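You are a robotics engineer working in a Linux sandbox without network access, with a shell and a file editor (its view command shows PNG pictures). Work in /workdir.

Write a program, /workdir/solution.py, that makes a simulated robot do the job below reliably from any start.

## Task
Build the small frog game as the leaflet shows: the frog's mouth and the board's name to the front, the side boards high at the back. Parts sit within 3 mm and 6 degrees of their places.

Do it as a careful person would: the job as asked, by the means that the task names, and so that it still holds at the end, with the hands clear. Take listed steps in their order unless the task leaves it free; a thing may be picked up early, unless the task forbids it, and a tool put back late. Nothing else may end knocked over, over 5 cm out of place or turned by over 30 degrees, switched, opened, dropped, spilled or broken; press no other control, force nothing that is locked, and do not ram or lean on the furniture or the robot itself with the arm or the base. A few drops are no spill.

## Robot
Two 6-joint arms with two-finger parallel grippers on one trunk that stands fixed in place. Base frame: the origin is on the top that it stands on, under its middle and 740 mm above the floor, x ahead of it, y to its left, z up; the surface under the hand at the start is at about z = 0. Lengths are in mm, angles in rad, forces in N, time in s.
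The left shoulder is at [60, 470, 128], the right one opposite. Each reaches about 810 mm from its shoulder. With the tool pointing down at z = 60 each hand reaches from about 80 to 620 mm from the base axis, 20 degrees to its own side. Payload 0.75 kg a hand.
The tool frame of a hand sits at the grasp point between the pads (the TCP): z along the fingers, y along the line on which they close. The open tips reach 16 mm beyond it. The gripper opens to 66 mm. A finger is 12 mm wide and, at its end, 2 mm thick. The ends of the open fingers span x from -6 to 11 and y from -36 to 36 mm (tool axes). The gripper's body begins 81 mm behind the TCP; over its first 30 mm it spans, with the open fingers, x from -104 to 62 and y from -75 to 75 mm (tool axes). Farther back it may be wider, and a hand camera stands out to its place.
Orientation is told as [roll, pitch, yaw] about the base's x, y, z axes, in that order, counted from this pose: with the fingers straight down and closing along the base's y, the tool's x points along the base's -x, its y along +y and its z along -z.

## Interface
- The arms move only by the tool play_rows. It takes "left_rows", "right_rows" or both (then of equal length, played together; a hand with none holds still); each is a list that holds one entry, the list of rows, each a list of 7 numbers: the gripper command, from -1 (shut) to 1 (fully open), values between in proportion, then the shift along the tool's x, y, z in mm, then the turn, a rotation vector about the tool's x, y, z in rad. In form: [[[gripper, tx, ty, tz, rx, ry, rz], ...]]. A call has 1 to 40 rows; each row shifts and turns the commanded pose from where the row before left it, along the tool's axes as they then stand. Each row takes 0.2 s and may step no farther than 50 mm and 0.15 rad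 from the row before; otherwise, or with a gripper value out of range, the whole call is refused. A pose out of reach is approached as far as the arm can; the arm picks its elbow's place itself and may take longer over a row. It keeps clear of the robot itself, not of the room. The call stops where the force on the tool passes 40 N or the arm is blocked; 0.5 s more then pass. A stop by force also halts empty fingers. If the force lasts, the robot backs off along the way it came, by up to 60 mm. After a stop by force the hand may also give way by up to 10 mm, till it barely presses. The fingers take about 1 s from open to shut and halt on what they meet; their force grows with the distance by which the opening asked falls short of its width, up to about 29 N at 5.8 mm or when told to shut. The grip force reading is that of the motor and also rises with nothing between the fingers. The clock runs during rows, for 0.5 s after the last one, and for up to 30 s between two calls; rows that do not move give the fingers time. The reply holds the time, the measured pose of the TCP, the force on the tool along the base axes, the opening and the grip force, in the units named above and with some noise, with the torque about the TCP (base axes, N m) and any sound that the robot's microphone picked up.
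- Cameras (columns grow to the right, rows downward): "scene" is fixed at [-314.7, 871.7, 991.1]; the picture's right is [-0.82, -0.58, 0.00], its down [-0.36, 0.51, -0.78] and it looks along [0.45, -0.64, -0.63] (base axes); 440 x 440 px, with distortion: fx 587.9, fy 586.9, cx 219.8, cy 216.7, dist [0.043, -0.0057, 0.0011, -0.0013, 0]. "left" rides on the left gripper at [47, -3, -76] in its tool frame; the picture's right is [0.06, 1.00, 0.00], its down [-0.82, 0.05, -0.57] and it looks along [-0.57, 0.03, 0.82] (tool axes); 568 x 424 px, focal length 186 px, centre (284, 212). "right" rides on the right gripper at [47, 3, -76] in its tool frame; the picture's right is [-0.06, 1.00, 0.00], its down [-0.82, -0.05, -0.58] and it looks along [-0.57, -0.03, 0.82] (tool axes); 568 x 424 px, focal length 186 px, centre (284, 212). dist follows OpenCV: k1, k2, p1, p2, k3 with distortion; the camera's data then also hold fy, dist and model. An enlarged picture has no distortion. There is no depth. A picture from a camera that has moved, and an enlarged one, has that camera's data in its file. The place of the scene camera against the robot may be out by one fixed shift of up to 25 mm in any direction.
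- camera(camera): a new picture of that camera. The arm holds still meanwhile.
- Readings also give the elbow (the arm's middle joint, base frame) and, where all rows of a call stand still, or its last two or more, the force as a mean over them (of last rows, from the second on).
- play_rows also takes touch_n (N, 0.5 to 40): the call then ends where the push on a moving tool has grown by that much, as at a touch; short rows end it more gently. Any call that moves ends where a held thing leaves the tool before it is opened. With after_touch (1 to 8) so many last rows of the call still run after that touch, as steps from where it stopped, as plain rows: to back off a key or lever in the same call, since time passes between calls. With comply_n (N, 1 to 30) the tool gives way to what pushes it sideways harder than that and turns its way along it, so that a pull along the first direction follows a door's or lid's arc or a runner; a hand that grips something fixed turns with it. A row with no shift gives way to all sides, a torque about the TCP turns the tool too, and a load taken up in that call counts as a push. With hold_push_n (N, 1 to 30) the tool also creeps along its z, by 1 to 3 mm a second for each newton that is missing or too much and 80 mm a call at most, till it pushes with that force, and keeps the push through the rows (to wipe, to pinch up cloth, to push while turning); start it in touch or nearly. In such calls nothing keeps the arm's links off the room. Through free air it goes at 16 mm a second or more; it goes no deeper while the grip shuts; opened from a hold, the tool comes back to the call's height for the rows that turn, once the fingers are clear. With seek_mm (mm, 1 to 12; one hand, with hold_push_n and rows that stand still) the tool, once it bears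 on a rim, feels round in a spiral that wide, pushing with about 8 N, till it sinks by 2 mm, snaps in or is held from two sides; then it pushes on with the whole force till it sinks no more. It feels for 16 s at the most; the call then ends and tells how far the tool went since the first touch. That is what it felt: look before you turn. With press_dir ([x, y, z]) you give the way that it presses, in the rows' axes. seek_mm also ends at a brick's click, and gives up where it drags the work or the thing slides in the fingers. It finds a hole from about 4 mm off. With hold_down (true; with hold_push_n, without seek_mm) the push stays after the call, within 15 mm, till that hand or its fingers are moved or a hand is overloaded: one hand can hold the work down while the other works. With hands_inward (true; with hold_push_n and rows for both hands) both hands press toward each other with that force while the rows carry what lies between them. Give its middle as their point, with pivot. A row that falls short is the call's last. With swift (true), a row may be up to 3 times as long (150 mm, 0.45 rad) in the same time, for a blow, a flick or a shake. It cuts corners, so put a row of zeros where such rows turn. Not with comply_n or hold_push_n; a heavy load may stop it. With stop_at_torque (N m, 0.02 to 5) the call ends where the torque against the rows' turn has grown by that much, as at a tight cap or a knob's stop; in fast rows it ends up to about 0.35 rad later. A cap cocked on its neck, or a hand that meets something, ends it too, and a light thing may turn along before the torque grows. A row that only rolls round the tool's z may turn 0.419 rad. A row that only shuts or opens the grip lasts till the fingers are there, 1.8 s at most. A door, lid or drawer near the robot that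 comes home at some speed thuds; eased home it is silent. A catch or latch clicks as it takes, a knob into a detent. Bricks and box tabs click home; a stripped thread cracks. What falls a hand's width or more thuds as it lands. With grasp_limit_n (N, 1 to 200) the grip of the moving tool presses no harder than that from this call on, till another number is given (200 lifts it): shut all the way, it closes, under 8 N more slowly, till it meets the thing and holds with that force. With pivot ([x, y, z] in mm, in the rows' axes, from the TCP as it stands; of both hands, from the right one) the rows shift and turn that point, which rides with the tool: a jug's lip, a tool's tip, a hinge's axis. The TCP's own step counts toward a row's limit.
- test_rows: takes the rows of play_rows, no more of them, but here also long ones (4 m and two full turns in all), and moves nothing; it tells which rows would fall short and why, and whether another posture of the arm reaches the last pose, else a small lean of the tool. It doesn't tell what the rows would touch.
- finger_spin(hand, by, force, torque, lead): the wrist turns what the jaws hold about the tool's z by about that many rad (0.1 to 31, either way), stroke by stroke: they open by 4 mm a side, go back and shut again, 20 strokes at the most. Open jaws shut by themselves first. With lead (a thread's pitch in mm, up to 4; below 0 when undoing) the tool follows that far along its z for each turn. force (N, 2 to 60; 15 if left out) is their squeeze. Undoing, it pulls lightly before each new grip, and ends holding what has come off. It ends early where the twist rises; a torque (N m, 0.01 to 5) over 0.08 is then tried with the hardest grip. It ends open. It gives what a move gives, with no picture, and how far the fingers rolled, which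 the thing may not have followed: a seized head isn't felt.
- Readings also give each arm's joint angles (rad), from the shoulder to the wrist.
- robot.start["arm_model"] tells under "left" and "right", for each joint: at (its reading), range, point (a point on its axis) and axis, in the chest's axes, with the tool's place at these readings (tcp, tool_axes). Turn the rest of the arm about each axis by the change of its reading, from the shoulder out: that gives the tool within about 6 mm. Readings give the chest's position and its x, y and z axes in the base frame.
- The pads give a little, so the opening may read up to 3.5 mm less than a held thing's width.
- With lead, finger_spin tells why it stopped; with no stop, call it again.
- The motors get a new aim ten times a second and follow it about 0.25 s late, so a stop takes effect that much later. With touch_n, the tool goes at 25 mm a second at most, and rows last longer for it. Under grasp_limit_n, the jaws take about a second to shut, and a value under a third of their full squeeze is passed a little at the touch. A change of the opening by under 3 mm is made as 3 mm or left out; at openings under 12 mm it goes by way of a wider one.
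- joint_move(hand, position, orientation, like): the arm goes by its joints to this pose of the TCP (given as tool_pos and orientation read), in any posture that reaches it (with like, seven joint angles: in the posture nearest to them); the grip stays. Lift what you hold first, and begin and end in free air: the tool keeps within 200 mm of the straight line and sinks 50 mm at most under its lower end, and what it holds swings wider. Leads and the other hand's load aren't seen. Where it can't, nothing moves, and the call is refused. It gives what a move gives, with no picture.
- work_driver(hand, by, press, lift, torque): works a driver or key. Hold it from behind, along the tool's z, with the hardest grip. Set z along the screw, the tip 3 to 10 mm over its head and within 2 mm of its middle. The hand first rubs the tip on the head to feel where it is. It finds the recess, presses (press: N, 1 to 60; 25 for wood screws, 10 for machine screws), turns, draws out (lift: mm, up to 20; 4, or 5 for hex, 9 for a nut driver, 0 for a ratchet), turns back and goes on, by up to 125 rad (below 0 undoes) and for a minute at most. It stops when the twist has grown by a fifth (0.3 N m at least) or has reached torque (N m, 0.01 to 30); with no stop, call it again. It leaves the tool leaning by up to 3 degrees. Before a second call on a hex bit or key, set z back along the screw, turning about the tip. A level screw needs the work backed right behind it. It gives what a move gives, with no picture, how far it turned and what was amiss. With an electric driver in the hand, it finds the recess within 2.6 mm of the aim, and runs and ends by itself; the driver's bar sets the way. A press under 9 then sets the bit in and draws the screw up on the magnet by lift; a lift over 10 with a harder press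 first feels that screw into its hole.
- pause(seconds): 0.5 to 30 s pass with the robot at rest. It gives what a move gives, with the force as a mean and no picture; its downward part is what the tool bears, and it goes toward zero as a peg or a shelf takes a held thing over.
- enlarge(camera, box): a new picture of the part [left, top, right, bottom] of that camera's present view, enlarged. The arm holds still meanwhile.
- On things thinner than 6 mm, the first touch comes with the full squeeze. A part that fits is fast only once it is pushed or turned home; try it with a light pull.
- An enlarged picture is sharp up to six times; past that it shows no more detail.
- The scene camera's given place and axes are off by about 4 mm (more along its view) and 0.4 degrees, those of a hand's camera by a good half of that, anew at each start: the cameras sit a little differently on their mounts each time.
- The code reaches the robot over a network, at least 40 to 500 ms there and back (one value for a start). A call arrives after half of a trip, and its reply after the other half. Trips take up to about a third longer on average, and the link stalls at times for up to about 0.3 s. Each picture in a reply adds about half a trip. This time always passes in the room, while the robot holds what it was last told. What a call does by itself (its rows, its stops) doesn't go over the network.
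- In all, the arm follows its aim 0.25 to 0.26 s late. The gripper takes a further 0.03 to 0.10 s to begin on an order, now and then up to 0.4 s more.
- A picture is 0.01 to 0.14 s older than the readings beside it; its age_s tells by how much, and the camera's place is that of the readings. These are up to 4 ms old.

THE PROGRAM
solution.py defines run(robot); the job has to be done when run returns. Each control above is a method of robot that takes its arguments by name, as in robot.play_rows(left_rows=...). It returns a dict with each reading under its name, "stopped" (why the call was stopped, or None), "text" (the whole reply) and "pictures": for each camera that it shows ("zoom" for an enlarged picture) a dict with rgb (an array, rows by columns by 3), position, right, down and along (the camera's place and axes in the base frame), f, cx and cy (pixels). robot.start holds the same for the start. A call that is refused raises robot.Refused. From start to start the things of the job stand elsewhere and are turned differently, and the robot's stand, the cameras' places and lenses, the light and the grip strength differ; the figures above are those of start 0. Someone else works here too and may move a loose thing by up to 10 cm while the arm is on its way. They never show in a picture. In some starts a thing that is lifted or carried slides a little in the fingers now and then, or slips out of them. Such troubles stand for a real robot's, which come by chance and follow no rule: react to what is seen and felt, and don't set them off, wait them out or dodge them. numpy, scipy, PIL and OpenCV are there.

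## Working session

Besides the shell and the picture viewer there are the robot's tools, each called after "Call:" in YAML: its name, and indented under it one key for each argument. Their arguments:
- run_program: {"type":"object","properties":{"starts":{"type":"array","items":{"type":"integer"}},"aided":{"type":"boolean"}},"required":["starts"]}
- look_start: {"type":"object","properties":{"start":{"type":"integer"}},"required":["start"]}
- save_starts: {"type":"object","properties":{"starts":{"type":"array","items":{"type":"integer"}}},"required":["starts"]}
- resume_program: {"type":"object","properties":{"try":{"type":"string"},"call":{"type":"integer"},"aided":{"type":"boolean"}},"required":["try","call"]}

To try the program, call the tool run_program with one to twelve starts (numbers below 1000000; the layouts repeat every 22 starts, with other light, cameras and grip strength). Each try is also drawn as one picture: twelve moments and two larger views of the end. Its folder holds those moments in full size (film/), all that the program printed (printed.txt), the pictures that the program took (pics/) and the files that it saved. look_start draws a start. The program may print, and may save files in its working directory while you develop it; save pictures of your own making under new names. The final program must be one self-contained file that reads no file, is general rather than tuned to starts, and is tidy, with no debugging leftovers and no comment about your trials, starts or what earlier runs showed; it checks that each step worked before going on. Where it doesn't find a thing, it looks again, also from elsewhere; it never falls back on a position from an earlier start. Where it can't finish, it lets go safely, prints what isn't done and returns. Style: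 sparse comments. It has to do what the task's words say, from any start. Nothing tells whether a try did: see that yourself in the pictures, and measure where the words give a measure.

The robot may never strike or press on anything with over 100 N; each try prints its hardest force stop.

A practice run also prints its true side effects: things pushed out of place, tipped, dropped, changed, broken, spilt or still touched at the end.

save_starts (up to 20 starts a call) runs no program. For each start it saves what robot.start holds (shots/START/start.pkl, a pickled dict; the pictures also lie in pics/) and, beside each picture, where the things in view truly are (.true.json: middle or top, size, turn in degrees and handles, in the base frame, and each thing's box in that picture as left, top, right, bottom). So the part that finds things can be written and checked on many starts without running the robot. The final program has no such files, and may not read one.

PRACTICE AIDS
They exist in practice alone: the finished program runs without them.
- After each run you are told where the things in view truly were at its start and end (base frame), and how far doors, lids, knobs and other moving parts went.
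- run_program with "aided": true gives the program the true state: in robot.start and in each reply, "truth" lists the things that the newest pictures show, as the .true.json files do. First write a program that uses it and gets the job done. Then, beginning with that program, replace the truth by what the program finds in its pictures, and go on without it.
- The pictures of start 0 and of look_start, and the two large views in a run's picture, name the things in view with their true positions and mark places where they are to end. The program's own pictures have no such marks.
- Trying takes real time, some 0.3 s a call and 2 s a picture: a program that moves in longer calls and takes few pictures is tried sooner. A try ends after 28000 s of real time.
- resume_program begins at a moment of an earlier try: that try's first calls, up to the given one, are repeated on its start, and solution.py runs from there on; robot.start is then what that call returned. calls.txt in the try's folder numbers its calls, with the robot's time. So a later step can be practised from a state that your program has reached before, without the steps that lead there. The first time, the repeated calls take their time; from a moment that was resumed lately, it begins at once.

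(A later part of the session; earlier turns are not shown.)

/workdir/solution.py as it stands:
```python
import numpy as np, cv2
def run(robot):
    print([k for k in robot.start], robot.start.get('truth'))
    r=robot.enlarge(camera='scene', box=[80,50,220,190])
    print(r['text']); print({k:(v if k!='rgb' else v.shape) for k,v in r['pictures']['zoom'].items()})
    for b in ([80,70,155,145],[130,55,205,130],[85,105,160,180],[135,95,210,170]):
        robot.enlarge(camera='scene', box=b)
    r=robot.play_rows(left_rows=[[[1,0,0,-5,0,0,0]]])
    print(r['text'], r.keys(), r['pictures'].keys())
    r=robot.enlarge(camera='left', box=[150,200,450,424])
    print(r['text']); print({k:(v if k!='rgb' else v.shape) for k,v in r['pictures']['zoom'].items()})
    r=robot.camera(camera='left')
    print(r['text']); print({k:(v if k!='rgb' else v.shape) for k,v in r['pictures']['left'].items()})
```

View /workdir/pics/leaf.png

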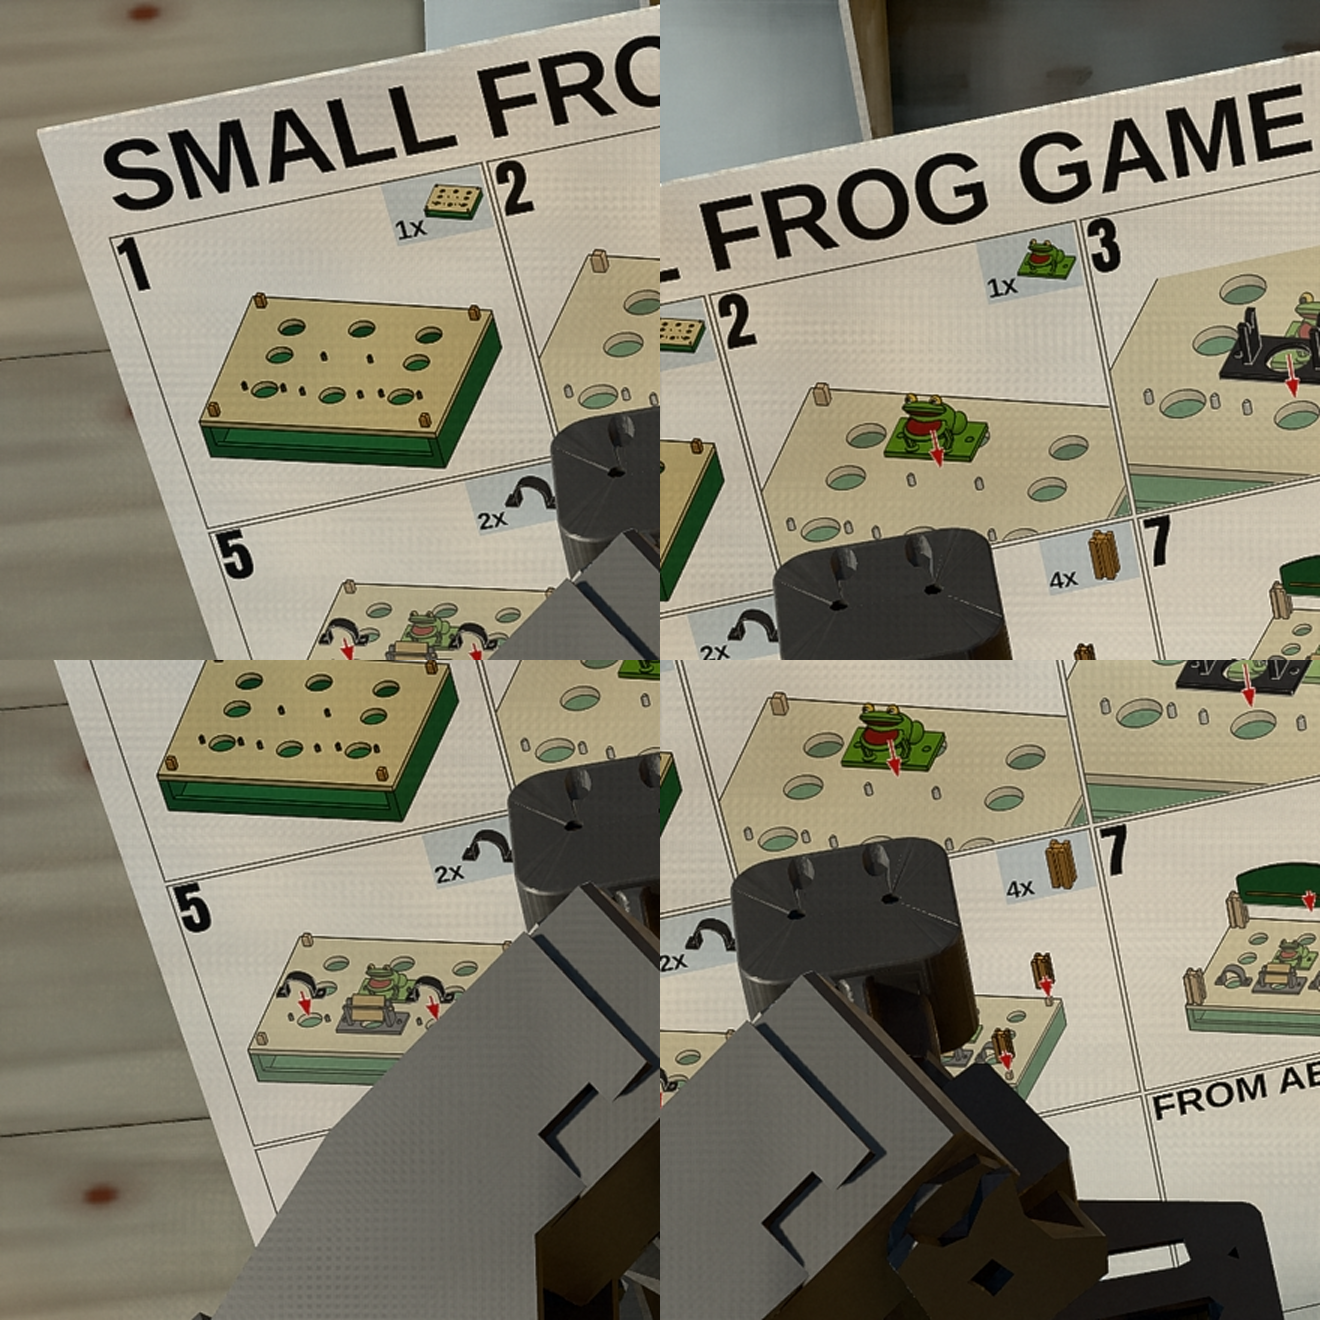

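```bash
cd /workdir; mkdir -p dev; cat > dev/base0.py <<'E'
import numpy as np, cv2, pickle
from scipy.spatial.transform import Rotation as Rot
R0=np.diag([-1.,1,-1])
def ori(o): return Rot.from_euler('xyz',o).as_matrix()@R0
class Arm:
    def __init__(s,robot,side):
        s.robot,s.side=robot,side; s.grip=1.; s.take(robot.start); s.cp=s.p.copy(); s.cR=ori([0,0,0]); s.log=[]
    def take(s,r):
        s.r=r; s.p=np.array(r[s.side+'_tool_pos']); s.R=ori(r[s.side+'_orientation']); s.q=np.array(r[s.side+'_joint angles'])
    def rows(s,p,R,step=30,ang=0.12):
        rv=Rot.from_matrix(s.cR.T@R).as_rotvec(); d=np.array(p,float)-s.cp
        n=int(max(1,np.ceil(np.linalg.norm(d)/step),np.ceil(np.linalg.norm(rv)/ang)))
        rows=[]
        for i in range(n):
            rows.append([s.grip,*(s.cR.T@d/n),*(rv/n)]); s.cR=s.cR@Rot.from_rotvec(rv/n).as_matrix()
        s.cp=np.array(p,float)
        return [[float(v) for v in r] for r in rows]
    def play(s,rows,**k):
        for i in range(0,len(rows),40):
            r=s.robot.play_rows(**{s.side+'_rows':[rows[i:i+40]]},**k); s.take(r)
            if r['stopped']: print('STOP',r['stopped']); break
        return r
    def go(s,p,R=None,hold=0,**k):
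        R=s.cR if R is None else R
        r=s.play(s.rows(p,R)+[[s.grip,0,0,0,0,0,0]]*hold,**k)
        e=Rot.from_matrix(s.R@s.cR.T).as_rotvec()
        print(s.side[0],'t',r['time'],'cmd',np.round(s.cp,1),'err',np.round(s.p-s.cp,1),np.round(np.degrees(e),2),'F',r[s.side+'_wrist_force'],'q',s.q)
        return r
E
cat dev/base0.py > solution.py; cat >> solution.py <<'E'
def run(robot):
    L=Arm(robot,'left'); R=Arm(robot,'right')
    print(robot.test_rows(left_rows=[[[1,0,300,0,0,0,0]]]))
    print(robot.test_rows(left_rows=[[[1,-900,0,0,0,0,0]]])['text'])
    L.go([300,450,260])
    for b in ([85,110,160,185],[130,105,205,180],[165,95,240,170],[165,45,240,120]):
        robot.enlarge(camera='scene', box=b)
    p=np.array([300,-100,250.])
    R.go(p); R.go(p); R.go(p,hold=10)
    for ax in range(3):
        for d in [1,1,1,1,2,2,2,-1,-1,-1,-1,-2,-2,-2,-2,-2,-2,-2,6]:
            p[ax]+=d; R.go(p)
    print(R.r['text'])
E
```

```text
(no output)
```

Call:
run_program:
  starts: [6]

```text
start 6: the program ran to its end; ended at 55 s after 67 calls; force stops 0; side effects: none; picture: runs/004_start6/film.png
truly, at the start (base frame, mm): frog game box middle [265.0, -6.0, 44.0], turned 17.0 degrees; grooved corner post middle [396.0, -238.0, 35.0], turned -148.0 degrees; grooved corner post middle [449.0, -216.0, 35.0], turned 76.0 degrees; grooved corner post middle [508.0, -219.0, 35.0], turned 49.0 degrees; grooved corner post middle [456.0, -283.0, 35.0], turned -76.0 degrees; green name board middle [335.0, 354.0, 60.0], turned 8.0 degrees; red side board middle [341.0, 307.0, 40.0], turned 8.0 degrees; red side board middle [348.0, 259.0, 40.0], turned 8.0 degrees; green iron frog middle [244.0, -264.0, 30.0], turned -86.0 degrees; black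 mill stand middle [318.0, -245.0, 22.0], turned -90.0 degrees; brass paddle wheel middle [140.0, -281.0, 15.0], turned 76.0 degrees; black iron bridge middle [348.0, -458.0, 19.0], turned -132.0 degrees; black iron bridge middle [517.0, -352.0, 19.0], turned -167.0 degrees; frog game leaflet middle [605.0, 47.0, 133.0], turned -82.0 degrees; wooden board holder middle [341.0, 307.0, 10.0], turned -82.0 degrees
truly, at the end (base frame, mm): frog game box middle [265.0, -6.0, 44.0], turned 17.0 degrees; grooved corner post middle [396.0, -238.0, 35.0], turned -148.0 degrees; grooved corner post middle [449.0, -216.0, 35.0], turned 76.0 degrees; grooved corner post middle [508.0, -219.0, 35.0], turned 49.0 degrees; grooved corner post middle [456.0, -283.0, 35.0], turned -76.0 degrees; green name board middle [335.0, 354.0, 60.0], turned 8.0 degrees; red side board middle [341.0, 307.0, 40.0], turned 8.0 degrees; red side board middle [348.0, 259.0, 40.0], turned 8.0 degrees; green iron frog middle [244.0, -264.0, 30.0], turned -86.0 degrees; black mill stand middle [318.0, -245.0, 22.0], turned -90.0 degrees; brass paddle wheel middle [140.0, -281.0, 15.0], turned 76.0 degrees; black iron bridge middle [348.0, -458.0, 19.0], turned -132.0 degrees; black iron bridge middle [517.0, -352.0, 19.0], turned -167.0 degrees; wooden board holder middle [341.0, 307.0, 10.0], turned -82.0 degrees; frog game leaflet middle [605.0, 47.0, 133.0], turned -82.0 degrees
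1 cmd [ 298. -102.  259.] err [-0.3 -0.5 -0.6] [-1.2   0.51  0.23] F [-1.2, -0.3, -0.1] q [ 0.998  0.312  0.     1.047 -0.002  1.805  0.993]
r t 46.9 cmd [ 298. -102.  258.] err [0.2 0.1 0.4] [-1.03  0.4   0.18] F [-0.8, -1.0, -0.4] q [ 0.998  0.312  0.     1.047 -0.002  1.801  0.993]
r t 47.7 cmd [ 298. -102.  257.] err [0.3 0.3 1.1] [-1.03  0.4   0.18] F [-1.7, -1.3, 1.0] q [ 0.998  0.314  0.     1.045 -0.002  1.801  0.993]
r t 48.5 cmd [ 298. -102.  256.] err [0.7 1.1 0.8] [-0.92  0.4   0.18] F [0.1, 0.9, 1.2] q [ 0.998  0.314  0.     1.051 -0.002  1.796  0.993]
r t 49.3 cmd [ 298. -102.  254.] err [0.8 1.  0.4] [-1.03  0.4   0.18] F [0.7, 1.8, 0.5] q [ 0.998  0.314  0.     1.058 -0.002  1.789  0.993]
r t 50.0 cmd [ 298. -102.  252.] err [0.9 1.5 0.7] [-1.03  0.4   0.18] F [0.8, 0.8, 1.2] q [ 0.998  0.314  0.     1.065 -0.002  1.782  0.993]
r t 50.8 cmd [ 298. -102.  250.] err [ 0.9  1.4 -0.7] [-1.15  0.51  0.18] F [2.1, 1.5, 1.6] q [ 0.998  0.314  0.     1.075 -0.002  1.775  0.993]
r t 51.6 cmd [ 298. -102.  248.] err [ 0.9  1.6 -2.6] [-1.32  0.57  0.24] F [1.7, 2.8, 1.4] q [ 0.998  0.314  0.     1.089 -0.002  1.765  0.993]
r t 52.4 cmd [ 298. -102.  246.] err [ 0.9  1.8 -2.5] [-1.32  0.57  0.24] F [2.2, 2.2, 1.1] q [ 0.998  0.314  0.     1.094 -0.002  1.758  0.993]
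r t 53.2 cmd [ 298. -102.  244.] err [ 0.9  1.6 -4.4] [-1.49  0.8   0.24] F [2.0, 2.9, 2.4] q [ 0.998  0.314  0.     1.108 -0.002  1.749  0.993]
r t 54.0 cmd [ 298. -102.  242.] err [ 0.9  1.7 -6.4] [-1.72  0.91  0.19] F [2.4, 2.9, 1.2] q [ 0.998  0.314  0.     1.122 -0.002  1.738  0.993]
r t 54.8 cmd [ 298. -102.  248.] err [ 0.2  0.  -7.2] [-1.89  0.97  0.25] F [-1.3, -0.3, -2.3] q [ 0.998  0.314  0.     1.105 -0.002  1.759  0.993]
time: 54.8
left_tool_pos: [300.2, 451.4, 264.3]
left_orientation: [0.0, 0.016, -0.005]
left_wrist_force: [0.0, -0.6, 0.4]
left_torque: [-0.01, -0.01, 0.02]
left_grip_width: 66.0
left_finger_force: 0.2
left_joint angles: [0.077, -0.374, 0.0, 1.827, 0.002, 1.703, 0.072]
left_elbow: [6.1, 474.0, 429.2]
right_tool_pos: [298.2, -102.0, 240.8]
right_orientation: [-0.033, 0.017, 0.004]
right_wrist_force: [-1.3, -0.3, -2.3]
right_torque: [0.02, -0.04, -0.03]
right_grip_width: 66.0
right_finger_force: 0.1
right_joint angles: [0.998, 0.314, 0.0, 1.105, -0.002, 1.759, 0.993]
right_elbow: [140.8, -345.2, 394.9]
right joints allow a turn about the tool's z of: [1.92, -4.014]
chest position: [-0.2, -0.2, 127.9]
chest axes: [[1.0, 0.0, 0.0], [0.0, 1.0, 0.0], [0.0, 0.0, 1.0]]
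```

```bash
cd /workdir; head -c 7500 runs/004_start6/printed.txt; cd runs/004_start6/pics; python3 -c "
import cv2,glob,numpy as np
f=sorted(glob.glob('*zoom*.png'));print(f)
a=[cv2.resize(cv2.imread(x),(600,600),interpolation=cv2.INTER_CUBIC) for x in f[0:4]]
cv2.imwrite('/workdir/pics/leaf.png',np.vstack([np.hstack(a[:2]),np.hstack(a[2:])]))"
```

```text
{'stopped': None, 'text': 'every row is in reach', 'every row is in reach': '', 'pictures': {}}
left hand would fall short: row 1 (row 1: joint 5 at its end (1 is at the shoulder); short by 857.0 mm and 0.0 rad; no clear posture reaches the last pose from here)
l t 3.4 cmd [300. 450. 260.] err [ 2.5 -0.6  4.9] [ 0.    0.8  -0.23] F [2.9, 0.3, 0.7] q [ 0.084 -0.367  0.     1.819  0.002  1.703  0.079]
r t 6.0 cmd [ 300. -100.  250.] err [-0.8  0.5 -1.6] [-1.21  0.57  0.41] F [-1.9, -3.0, -2.1] q [ 0.998  0.319  0.     1.072 -0.003  1.775  0.991]
r t 6.8 cmd [ 300. -100.  250.] err [-0.7  0.7 -1.4] [-1.2   0.51  0.35] F [-1.2, -3.3, -2.3] q [ 0.998  0.319  0.     1.07  -0.003  1.775  0.991]
r t 9.6 cmd [ 300. -100.  250.] err [-0.6  1.  -1.3] [-1.2   0.51  0.35] F [-1.1, -2.9, -0.5] q [ 1.     0.319  0.     1.068 -0.003  1.777  0.993]
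r t 10.4 cmd [ 301. -100.  250.] err [-1.6  1.  -1.2] [-1.2   0.51  0.35] F [-2.2, -2.8, -2.0] q [ 1.     0.321  0.     1.068 -0.003  1.777  0.993]
r t 11.2 cmd [ 302. -100.  250.] err [-2.3  1.2 -1.1] [-1.2   0.51  0.35] F [-1.9, -3.6, -2.5] q [ 0.998  0.321  0.     1.066 -0.003  1.777  0.993]
r t 12.0 cmd [ 303. -100.  250.] err [-2.3  0.8 -2.1] [-1.32  0.63  0.24] F [-2.0, -2.1, -2.0] q [ 0.997  0.323  0.     1.065 -0.003  1.777  0.991]
r t 12.8 cmd [ 304. -100.  250.] err [-2.4  1.1 -2.6] [-1.32  0.63  0.24] F [-2.1, -3.0, -1.5] q [ 0.995  0.326  0.     1.063 -0.003  1.777  0.99 ]
r t 13.5 cmd [ 306. -100.  250.] err [-2.   1.3 -2.7] [-1.2   0.51  0.18] F [-2.3, -3.1, -1.8] q [ 0.991  0.332  0.     1.056 -0.003  1.777  0.986]
r t 14.3 cmd [ 308. -100.  250.] err [-2.4  2.  -2.2] [-1.2   0.57  0.18] F [-2.5, -3.0, -2.0] q [ 0.99   0.339  0.     1.044 -0.003  1.784  0.984]
r t 15.1 cmd [ 310. -100.  250.] err [-2.9  1.8 -2.2] [-1.2   0.57  0.18] F [-3.3, -3.8, -1.0] q [ 0.986  0.34   0.     1.04  -0.003  1.784  0.981]
r t 15.9 cmd [ 309. -100.  250.] err [-1.2  1.8 -1.6] [-1.2   0.57  0.18] F [-0.9, -1.0, -0.1] q [ 0.984  0.342  0.     1.035 -0.003  1.787  0.979]
r t 16.7 cmd [ 308. -100.  250.] err [-0.2  1.9 -1.6] [-1.2   0.57  0.18] F [-0.6, -0.6, -0.6] q [ 0.984  0.342  0.     1.035 -0.003  1.787  0.979]
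r t 17.5 cmd [ 307. -100.  250.] err [ 0.9  2.  -1.7] [-1.2   0.51  0.18] F [0.1, 0.5, 0.2] q [ 0.984  0.342  0.     1.035 -0.003  1.785  0.979]
r t 18.3 cmd [ 306. -100.  250.] err [ 2.   1.7 -3.3] [-1.26  0.57  0.24] F [1.1, 2.1, 0.9] q [ 0.984  0.342  0.     1.042 -0.003  1.782  0.979]
r t 19.1 cmd [ 304. -100.  250.] err [ 3.   1.6 -6.7] [-1.49  0.8   0.13] F [2.9, 3.2, 1.4] q [ 0.986  0.342  0.     1.052 -0.003  1.777  0.983]
r t 19.9 cmd [ 302. -100.  250.] err [ 3.3  1.8 -8.6] [-1.83  0.86  0.13] F [2.9, 3.5, 2.1] q [ 0.99   0.342  0.     1.061 -0.003  1.775  0.986]
r t 20.7 cmd [ 300. -100.  250.] err [ 3.5  2.7 -7.8] [-1.72  0.91  0.13] F [2.4, 3.2, 0.2] q [ 0.993  0.34   0.     1.061 -0.003  1.773  0.99 ]
r t 21.5 cmd [ 298. -100.  250.] err [ 3.6  1.4 -8.1] [-1.83  0.91  0.13] F [2.5, 4.1, 2.8] q [ 0.997  0.332  0.     1.073 -0.003  1.772  0.991]
r t 22.3 cmd [ 296. -100.  250.] err [ 3.6  1.8 -7.7] [-1.83  0.91  0.13] F [2.7, 4.5, 1.3] q [ 1.     0.328  0.     1.079 -0.003  1.77   0.997]
r t 23.2 cmd [ 294. -100.  250.] err [ 3.4  1.4 -6.1] [-1.72  0.8   0.13] F [1.4, 3.0, 0.4] q [ 1.004  0.323  0.     1.082 -0.003  1.77   1.   ]
r t 24.0 cmd [ 292. -100.  250.] err [ 3.4  1.3 -6.3] [-1.72  0.86  0.13] F [3.1, 3.9, 1.3] q [ 1.007  0.319  0.     1.087 -0.003  1.77   1.004]
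r t 24.8 cmd [ 298. -100.  250.] err [-2.7  1.  -6.2] [-1.72  0.86  0.18] F [-0.9, -0.2, -1.5] q [ 1.007  0.318  0.     1.087 -0.003  1.77   1.002]
r t 25.6 cmd [298. -99. 250.] err [-1.9  0.4 -4.4] [-1.61  0.8   0.18] F [-1.2, -1.6, -1.0] q [ 1.005  0.318  0.     1.082 -0.003  1.773  1.002]
r t 26.3 cmd [298. -98. 250.] err [-1.5 -0.5 -2.3] [-1.43  0.57  0.24] F [-1.6, -2.5, -1.9] q [ 1.005  0.318  0.     1.075 -0.003  1.775  1.002]
r t 27.1 cmd [298. -97. 250.] err [-1.2 -0.7 -2.2] [-1.32  0.57  0.24] F [-2.3, -3.7, -2.0] q [ 1.005  0.321  0.     1.072 -0.003  1.775  1.002]
r t 27.9 cmd [298. -96. 250.] err [-0.1  0.  -2.1] [-1.2   0.51  0.18] F [-2.1, -2.9, -2.2] q [ 1.005  0.326  0.     1.061 -0.003  1.777  1.   ]
r t 28.7 cmd [298. -94. 250.] err [ 0.3 -1.  -2.3] [-1.2   0.51  0.18] F [-1.1, -3.1, -1.8] q [ 1.005  0.332  0.     1.054 -0.003  1.778  1.   ]
r t 29.5 cmd [298. -92. 250.] err [ 1.1 -2.4 -2.4] [-1.2   0.51  0.18] F [-1.3, -3.9, -1.8] q [ 1.005  0.335  0.     1.049 -0.003  1.78   1.002]
r t 30.3 cmd [298. -90. 250.] err [ 1.3 -2.4 -1.8] [-1.2   0.51  0.12] F [-2.2, -4.1, -2.4] q [ 1.007  0.344  0.     1.035 -0.003  1.785  1.004]
r t 31.1 cmd [298. -91. 250.] err [ 1.4 -1.1 -1.8] [-1.2   0.51  0.12] F [-0.3, -1.9, -1.6] q [ 1.007  0.346  0.     1.033 -0.003  1.787  1.004]
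r t 31.8 cmd [298. -92. 250.] err [ 1.4  0.  -1.8] [-1.2   0.51  0.12] F [0.0, -0.3, 0.5] q [ 1.007  0.346  0.     1.033 -0.003  1.787  1.004]
r t 32.6 cmd [298. -93. 250.] err [ 1.3  1.4 -2.5] [-1.2   0.51  0.12] F [1.8, 1.8, 1.6] q [ 1.007  0.346  0.     1.035 -0.003  1.784  1.004]
r t 33.4 cmd [298. -94. 250.] err [ 1.2  2.3 -2.9] [-1.2   0.57  0.12] F [1.3, 1.9, 1.0] q [ 1.007  0.346  0.     1.037 -0.003  1.784  1.004]
r t 34.2 cmd [298. -96. 250.] err [ 0.8  3.5 -6.4] [-1.61  0.8   0.13] F [1.7, 3.2, 1.3] q [ 1.007  0.346  0.     1.049 -0.003  1.78   1.004]
r t 35.0 cmd [298. -98. 250.] err [ 0.4  4.5 -7. ] [-1.72  0.91  0.13] F [2.9, 3.6, 0.9] q [ 1.007  0.342  0.     1.054 -0.003  1.778  1.004]
r t 35.8 cmd [ 298. -100.  250.] err [ 0.1  3.7 -6.8] [-1.78  0.91  0.19] F [2.2, 3.7, 2.8] q [ 1.005  0.333  0.     1.068 -0.002  1.775  1.   ]
r t 36.5 cmd [ 298. -102.  250.] err [-0.4  4.6 -6.6] [-1.78  0.91  0.19] F [2.3, 3.8, 1.3] q [ 1.004  0.328  0.     1.075 -0.002  1.773  1.   ]
r t 37.3 cmd [ 298. -104.  250.] err [-0.7  4.6 -6.4] [-1.72  0.91  0.19] F [2.8, 3.8, 0.7] q [ 1.002  0.321  0.     1.084 -0.002  1.772  0.998]
r t 38.1 cmd [ 298. -106.  250.] err [-0.7  4.7 -6.9] [-1.72  0.91  0.19] F [1.3, 3.8, 2.0] q [ 1.     0.312  0.     1.098 -0.002  1.765  0.997]
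r t 38.9 cmd [ 298. -108.  250.] err [-1.   5.  -7.3] [-1.72  0.91  0.19] F [3.2, 3.9, 2.0] q [ 0.998  0.307  0.     1.11  -0.002  1.759  0.995]
r t 39.8 cmd [ 298. -102.  250.] err [-0.6 -1.3 -3. ] [-1.38  0.74  0.18] F [-0.4, -2.7, -2.0] q [ 0.998  0.304  0.     1.098 -0.002  1.766  0.993]
r t 40.6 cmd [ 298. -102.  251.] err [-0.5 -1.  -1.8] [-1.2   0.63  0.18] F [-2.2, -3.5, -1.3] q [ 0.998  0.304  0.     1.091 -0.002  1.772  0.993]
r t 41.4 cmd [ 298. -102.  252.] err [-0.3 -0.5 -1.6] [-1.2   0.63  0.18] F [-2.0, -2.8, -1.9] q [ 0.998  0.305  0.     1.086 -0.002  1.775  0.993]
r t 42.2 cmd [ 298. -102.  253.] err [-0.6 -1.  -1.2] [-1.32  0.63  0.18] F [-2.0, -2.8, -1.9] q [ 0.998  0.305  0.     1.08  -0.002  1.78   0.993]
r t 43.0 cmd [ 298. -102.  254.] err [-0.5 -0.9 -2.1] [-1.2   0.63  0.24] F [-1.5, -3.8, -2.0] q [ 0.998  0.305  0.     1.08  -0.002  1.78   0.993]
r t 43.7 cmd [ 298. -102.  256.] err [-0.9 -1.2 -1.7] [-1.2   0.63  0.24] F [-2.8, -3.3, -2.7] q [ 0.998  0.305  0.     1.072 -0.002  1.789  0.993]
r t 44.5 cmd [ 298. -102.  258.] err [-0.3 -0.4 -1.7] [-1.2   0.63  0.24] F [-2.3, -2.9, -2.7] q [ 0.998  0.311  0.     1.056 -0.002  1.798  0.993]
r t 45.3 cmd [ 298. -102.  260.] err [-0.4 -0.6 -1.6] [-1.2   0.63  0.24] F [-2.6, -3.6, -2.4] q [ 0.998  0.312  0.     1.047 -0.002  1.805  0.993]
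r t 46.1 cmd [ 298. -102.  259.] err [-0.3 -0.5 -0.6] [-1.2   0.51  0.23] F [-1.2, -0.3, -0['004_zoom.png', '005_zoom.png', '006_zoom.png', '007_zoom.png']
```

View /workdir/pics/leaf.png

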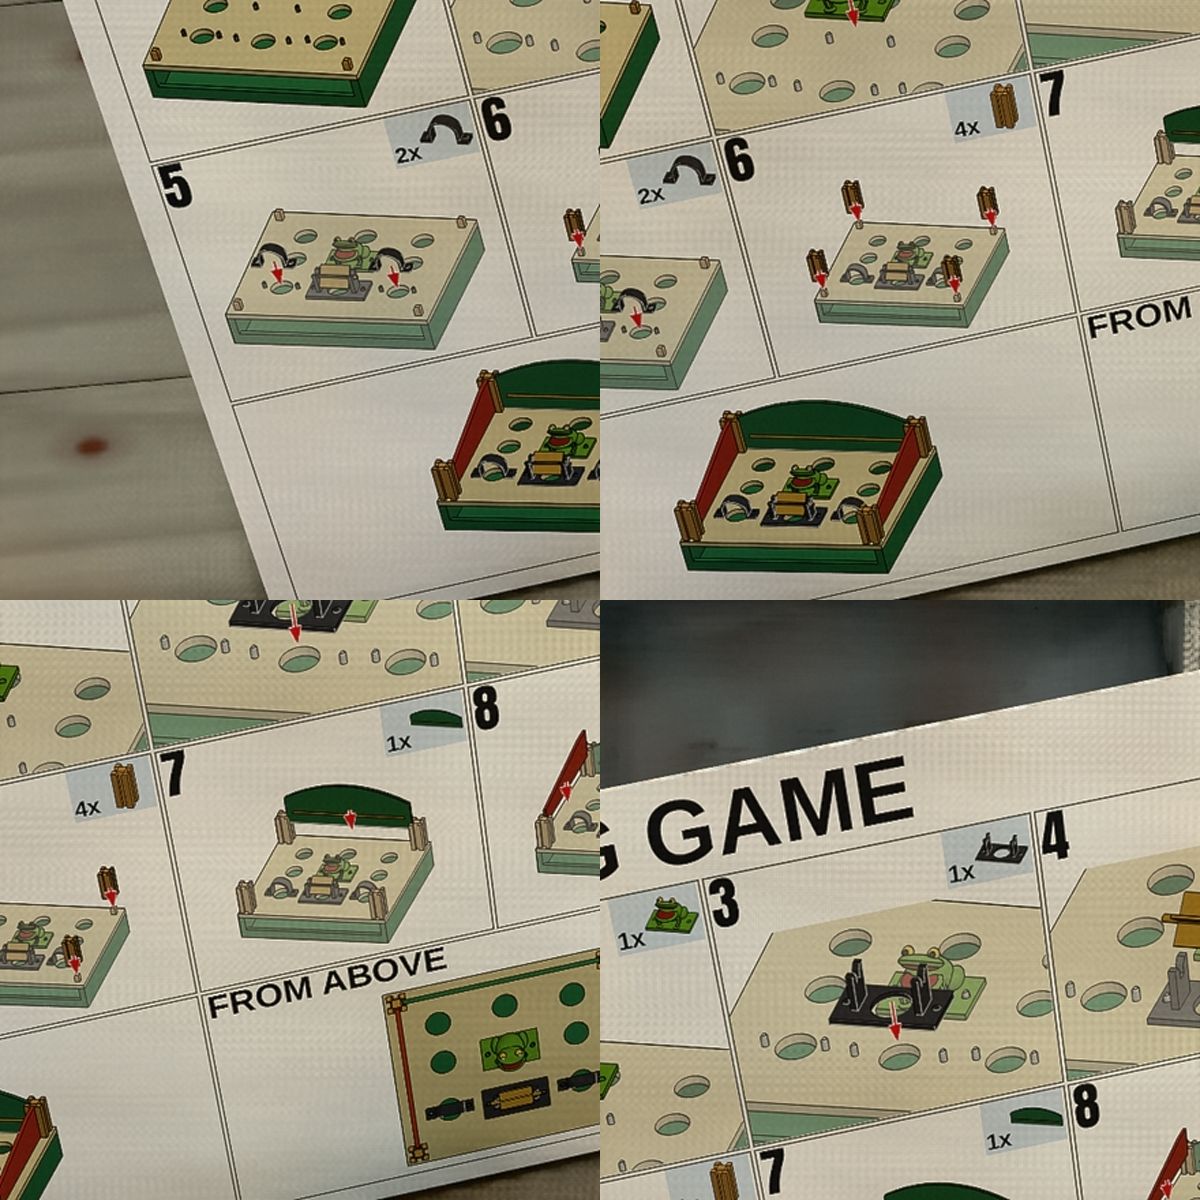

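```bash
cd /workdir; cat >> dev/base0.py <<'E'
def proj(c,P):
    d=np.array(P,float)-c['position']; z=d@c['along']
    return np.array([c['cx']+c['f']*(d@c['right'])/z,c['cy']+c['f']*(d@c['down'])/z]),z
def zoom(robot,name,c,P,half):
    uv,z=proj(c,P); H,W=c['rgb'].shape[:2]; h=max(c['f']*half/z,H/12); w=h*W/H
    u=np.clip(uv[0],w,W-w); v=np.clip(uv[1],h,H-h)
    return robot.enlarge(camera=name,box=[float(u-w),float(v-h),float(u+w),float(v+h)])
def handcam(A):
    R=A.R; s=1 if A.side=='left' else -1
    return dict(position=A.p+R@[47,-3*s,-76],right=R@[.06*s,1,0],down=R@[-.82,.05*s,-.57],along=R@[-.57,.03*s,.82],f=186.5,cx=284,cy=212,rgb=np.zeros((424,568,3)))
E
cat dev/base0.py > solution.py; cat >> solution.py <<'E'
def run(robot):
    L=Arm(robot,'left'); R=Arm(robot,'right'); T=robot.start['truth']; sc=robot.start['pictures']['scene']
    L.go([330,560,300]); R.go([330,-560,300])
    out=[]
    def keep(tag,r): out.append((tag,r['pictures']['zoom'],{k:v for k,v in r.items() if k!='pictures'}))
    for t in T:
        n=t['name']
        if n=='frog game box':
            keep('box',zoom(robot,'scene',sc,t['centre'],230))
            y=np.radians(t['yaw']); M=np.array([[np.cos(y),-np.sin(y)],[np.sin(y),np.cos(y)]])
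            for a in (-95,0,95):
                for b in (-70,70):
                    keep('boxpart',zoom(robot,'scene',sc,[*(np.array(t['centre'][:2])+M@[a,b]),70],90))
        elif 'holder' in n: keep(n,zoom(robot,'scene',sc,t['centre'],150))
    keep('leaf',robot.enlarge(camera='scene', box=[195,40,270,115]))
    keep('leaf',robot.enlarge(camera='scene', box=[200,85,275,160]))
    seen=set()
    for t in T:
        n=t['name']
        if n.split()[-1] in ('frog','stand','wheel','bridge','post') and n not in seen:
            seen.add(n); c=np.array(t['centre']); top=t['foot_top_z'][1]
            base=np.arctan2(c[1]+470,c[0]-60)
            y0=np.radians(t['yaw']); y0=(y0-base+np.pi/4)%(np.pi/2)-np.pi/4+base
            for yaw,pitch,dist in ((y0,0.6,110),(y0,-0.0,130),(y0-np.pi/2,0,130),(y0+np.pi/4,0,130)):
                Rr=ori([0,pitch,yaw]); al=Rr@[-.57,0,.82]
                p=c-al*(dist+50)-Rr@[47,0,-76]
                p[2]=max(p[2],110)
                R.go([*R.cp[:2],170]); R.go([p[0],p[1],170],Rr); R.go(p)
                keep(n,zoom(robot,'right',handcam(R),c,55))
    R.go([*R.cp[:2],250],ori([0,0,0]))
    for t in T:
        if 'holder' in t['name']:
            c=np.array(t['centre'])
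            for yaw,off in ((0,[-150,0,170]),(np.pi/2,[0,-130,130]),(-np.pi/2,[0,170,170]),(np.pi/4,[-120,-100,150])):
                L.go([*L.cp[:2],220]); L.go([*(c+off)[:2],220],ori([0,0,yaw])); L.go(c+off)
                keep('boards',zoom(robot,'left',handcam(L),c+[0,0,30],150))
    pickle.dump(out,open('views.pkl','wb'))
E
```

```text
(no output)
```

Call:
run_program:
  starts: [6]
  aided: true

```text
start 6: the program ran to its end; ended at 142 s after 109 calls; force stops 0; side effects: none; picture: runs/005_start6/film.png
truly, at the start (base frame, mm): frog game box middle [265.0, -6.0, 44.0], turned 17.0 degrees; grooved corner post middle [396.0, -238.0, 35.0], turned -148.0 degrees; grooved corner post middle [449.0, -216.0, 35.0], turned 76.0 degrees; grooved corner post middle [508.0, -219.0, 35.0], turned 49.0 degrees; grooved corner post middle [456.0, -283.0, 35.0], turned -76.0 degrees; green name board middle [335.0, 354.0, 60.0], turned 8.0 degrees; red side board middle [341.0, 307.0, 40.0], turned 8.0 degrees; red side board middle [348.0, 259.0, 40.0], turned 8.0 degrees; green iron frog middle [244.0, -264.0, 30.0], turned -86.0 degrees; black mill stand middle [318.0, -245.0, 22.0], turned -90.0 degrees; brass paddle wheel middle [140.0, -281.0, 15.0], turned 76.0 degrees; black iron bridge middle [348.0, -458.0, 19.0], turned -132.0 degrees; black iron bridge middle [517.0, -352.0, 19.0], turned -167.0 degrees; frog game leaflet middle [605.0, 47.0, 133.0], turned -82.0 degrees; wooden board holder middle [341.0, 307.0, 10.0], turned -82.0 degrees
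truly, at the end (base frame, mm): frog game box middle [265.0, -6.0, 44.0], turned 17.0 degrees; grooved corner post middle [396.0, -238.0, 35.0], turned -148.0 degrees; grooved corner post middle [449.0, -216.0, 35.0], turned 76.0 degrees; grooved corner post middle [508.0, -219.0, 35.0], turned 49.0 degrees; grooved corner post middle [456.0, -283.0, 35.0], turned -76.0 degrees; green name board middle [335.0, 354.0, 60.0], turned 8.0 degrees; red side board middle [341.0, 307.0, 40.0], turned 8.0 degrees; red side board middle [348.0, 259.0, 40.0], turned 8.0 degrees; green iron frog middle [244.0, -264.0, 30.0], turned -86.0 degrees; black mill stand middle [318.0, -245.0, 22.0], turned -90.0 degrees; brass paddle wheel middle [140.0, -281.0, 15.0], turned 76.0 degrees; black iron bridge middle [348.0, -458.0, 19.0], turned -132.0 degrees; black iron bridge middle [517.0, -352.0, 19.0], turned -167.0 degrees; wooden board holder middle [341.0, 307.0, 10.0], turned -82.0 degrees; frog game leaflet middle [605.0, 47.0, 133.0], turned -82.0 degrees
08.3 cmd [ 385.2 -416.7  110. ] err [ 2.3 -0.3  6.8] [-0.05  0.2   0.39] F [0.0, 0.0, 1.0] q [ 0.161 -0.017  0.     1.974  0.     1.189  2.457]
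r t 109.4 cmd [ 385.2 -416.7  170. ] err [-2.  -1.  -6.7] [-0.29  1.65  0.27] F [0.2, 0.8, -1.2] q [ 0.161 -0.061  0.     1.862  0.     1.37   2.459]
r t 114.0 cmd [ 292.5 -460.9  170. ] err [1.1 1.6 3.3] [-0.15  0.62 -0.08] F [1.6, 0.0, 1.2] q [ 4.700e-02 -3.910e-01  0.000e+00  2.145e+00 -2.000e-03  1.398e+00
 -5.000e-03]
r t 115.0 cmd [ 292.5 -460.9  110. ] err [0.  0.6 6.3] [-0.06  0.11  0.09] F [1.1, -0.3, 1.7] q [ 4.400e-02 -3.400e-01  0.000e+00  2.304e+00 -2.000e-03  1.182e+00
 -1.000e-02]
r t 116.7 cmd [ 292.5 -460.9  250. ] err [ 0.3 -0.4 -3.8] [-0.    1.09  0.29] F [-0.3, -0.7, -2.0] q [ 0.037 -0.401  0.     1.911  0.     1.653  0.031]
l t 117.9 cmd [330. 560. 220.] err [3.1 0.6 3.6] [-0.4   1.15 -0.4 ] F [2.6, 0.5, 1.2] q [-0.321 -0.223  0.     1.827  0.     1.557 -0.328]
l t 120.5 cmd [191. 307. 220.] err [-3.3  5.9  4.9] [ 0.86  0.68 -0.41] F [-0.7, 1.5, -1.6] q [ 0.888 -0.506  0.     2.059  0.     1.609  0.881]
l t 121.5 cmd [191. 307. 180.] err [-0.7  1.6 11.1] [ 0.23  0.11 -0.29] F [0.7, 0.4, 0.4] q [ 0.89  -0.496  0.     2.164  0.     1.477  0.885]
l t 122.6 cmd [191. 307. 220.] err [-1.3  2.3  2.3] [ 0.8   0.57 -0.29] F [-0.4, 1.8, -1.5] q [ 0.892 -0.496  0.     2.059  0.     1.593  0.885]
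l t 126.0 cmd [341. 177. 220.] err [-5.7  1.8  1.3] [ 0.92  0.79 -0.9 ] F [-2.8, 2.4, -1.9] q [0.813 0.155 0.    1.396 0.    1.611 2.368]
l t 127.2 cmd [341. 177. 140.] err [-1.1 -0.7  5.4] [ 0.23  0.23 -0.62] F [0.1, -0.3, 1.9] q [0.81  0.187 0.    1.607 0.    1.353 2.37 ]
l t 128.5 cmd [341. 177. 220.] err [-2.2  1.3 -8. ] [ 1.61  1.6  -0.48] F [-0.4, -0.3, -0.9] q [0.808 0.176 0.    1.398 0.    1.606 2.37 ]
l t 134.5 cmd [341. 477. 220.] err [2.1 0.1 4.4] [-0.11  1.32 -0.13] F [0.8, -0.5, -0.1] q [-0.024 -0.236  0.     1.838  0.     1.562 -1.599]
l t 135.4 cmd [341. 477. 180.] err [0.9 0.1 7.4] [-0.11  0.63 -0.18] F [-0.2, -0.1, 1.4] q [-0.024 -0.236  0.     1.963  0.     1.426 -1.6  ]
l t 136.6 cmd [341. 477. 220.] err [-0.7  0.1 -2.9] [-0.11  2.01 -0.19] F [-0.2, -0.5, -2.2] q [-0.026 -0.236  0.     1.864  0.     1.55  -1.6  ]
l t 141.1 cmd [221. 207. 220.] err [-1.4  4.8  3.6] [ 0.73  0.72 -0.77] F [-0.7, 2.0, -2.2] q [ 1.014 -0.173  0.     1.778  0.003  1.553  1.785]
l t 142.1 cmd [221. 207. 160.] err [0.7 2.1 7.9] [ 0.08  0.24 -0.6 ] F [0.5, -0.6, 1.2] q [ 1.014 -0.147  0.     1.939  0.003  1.353  1.789]
```

```bash
cd /workdir; cat > dev/sheet.py <<'E'
import cv2,numpy as np
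def sheet(ims,path,cols,size=None,gamma=1.0):
    ims=[np.ascontiguousarray(i) for i in ims]
    if size: ims=[cv2.resize(i,size,interpolation=cv2.INTER_AREA if i.shape[1]>size[0] else cv2.INTER_CUBIC) for i in ims]
    H=max(i.shape[0] for i in ims); W=max(i.shape[1] for i in ims)
    rows=(len(ims)+cols-1)//cols; o=np.zeros((rows*H,cols*W,3),np.uint8)
    for k,i in enumerate(ims): o[k//cols*H:k//cols*H+i.shape[0],k%cols*W:k%cols*W+i.shape[1]]=i
    if gamma!=1: o=(255*(o/255.)**gamma).astype(np.uint8)
    cv2.imwrite('/workdir/pics/'+path,o[:,:,::-1])
E
python3 - <<'E'
import pickle,sys; sys.path.insert(0,'dev')
from sheet import *
V=pickle.load(open('runs/005_start6/views.pkl','rb'))
print([v[0] for v in V])
sheet([v[1]['rgb'] for v in V[:10] ][:1]+[v[1]['rgb'] for v in V[1:10] ][:8],'a.png',3)
sheet([v[1]['rgb'] for v in V if 'post' in v[0] or 'frog' in v[0]],'b.png',4,gamma=.8,size=(480,358))
sheet([v[1]['rgb'] for v in V if 'stand' in v[0] or 'wheel' in v[0] or 'bridge' in v[0]],'c.png',4,gamma=.6,size=(480,358))
sheet([v[1]['rgb'] for v in V if 'boards' in v[0]],'d.png',2,gamma=.8)
E
```

```text
['box', 'boxpart', 'boxpart', 'boxpart', 'boxpart', 'boxpart', 'boxpart', 'wooden board holder', 'leaf', 'leaf', 'grooved corner post', 'grooved corner post', 'grooved corner post', 'grooved corner post', 'green iron frog', 'green iron frog', 'green iron frog', 'green iron frog', 'black mill stand', 'black mill stand', 'black mill stand', 'black mill stand', 'brass paddle wheel', 'brass paddle wheel', 'brass paddle wheel', 'brass paddle wheel', 'black iron bridge', 'black iron bridge', 'black iron bridge', 'black iron bridge', 'boards', 'boards', 'boards', 'boards']
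```

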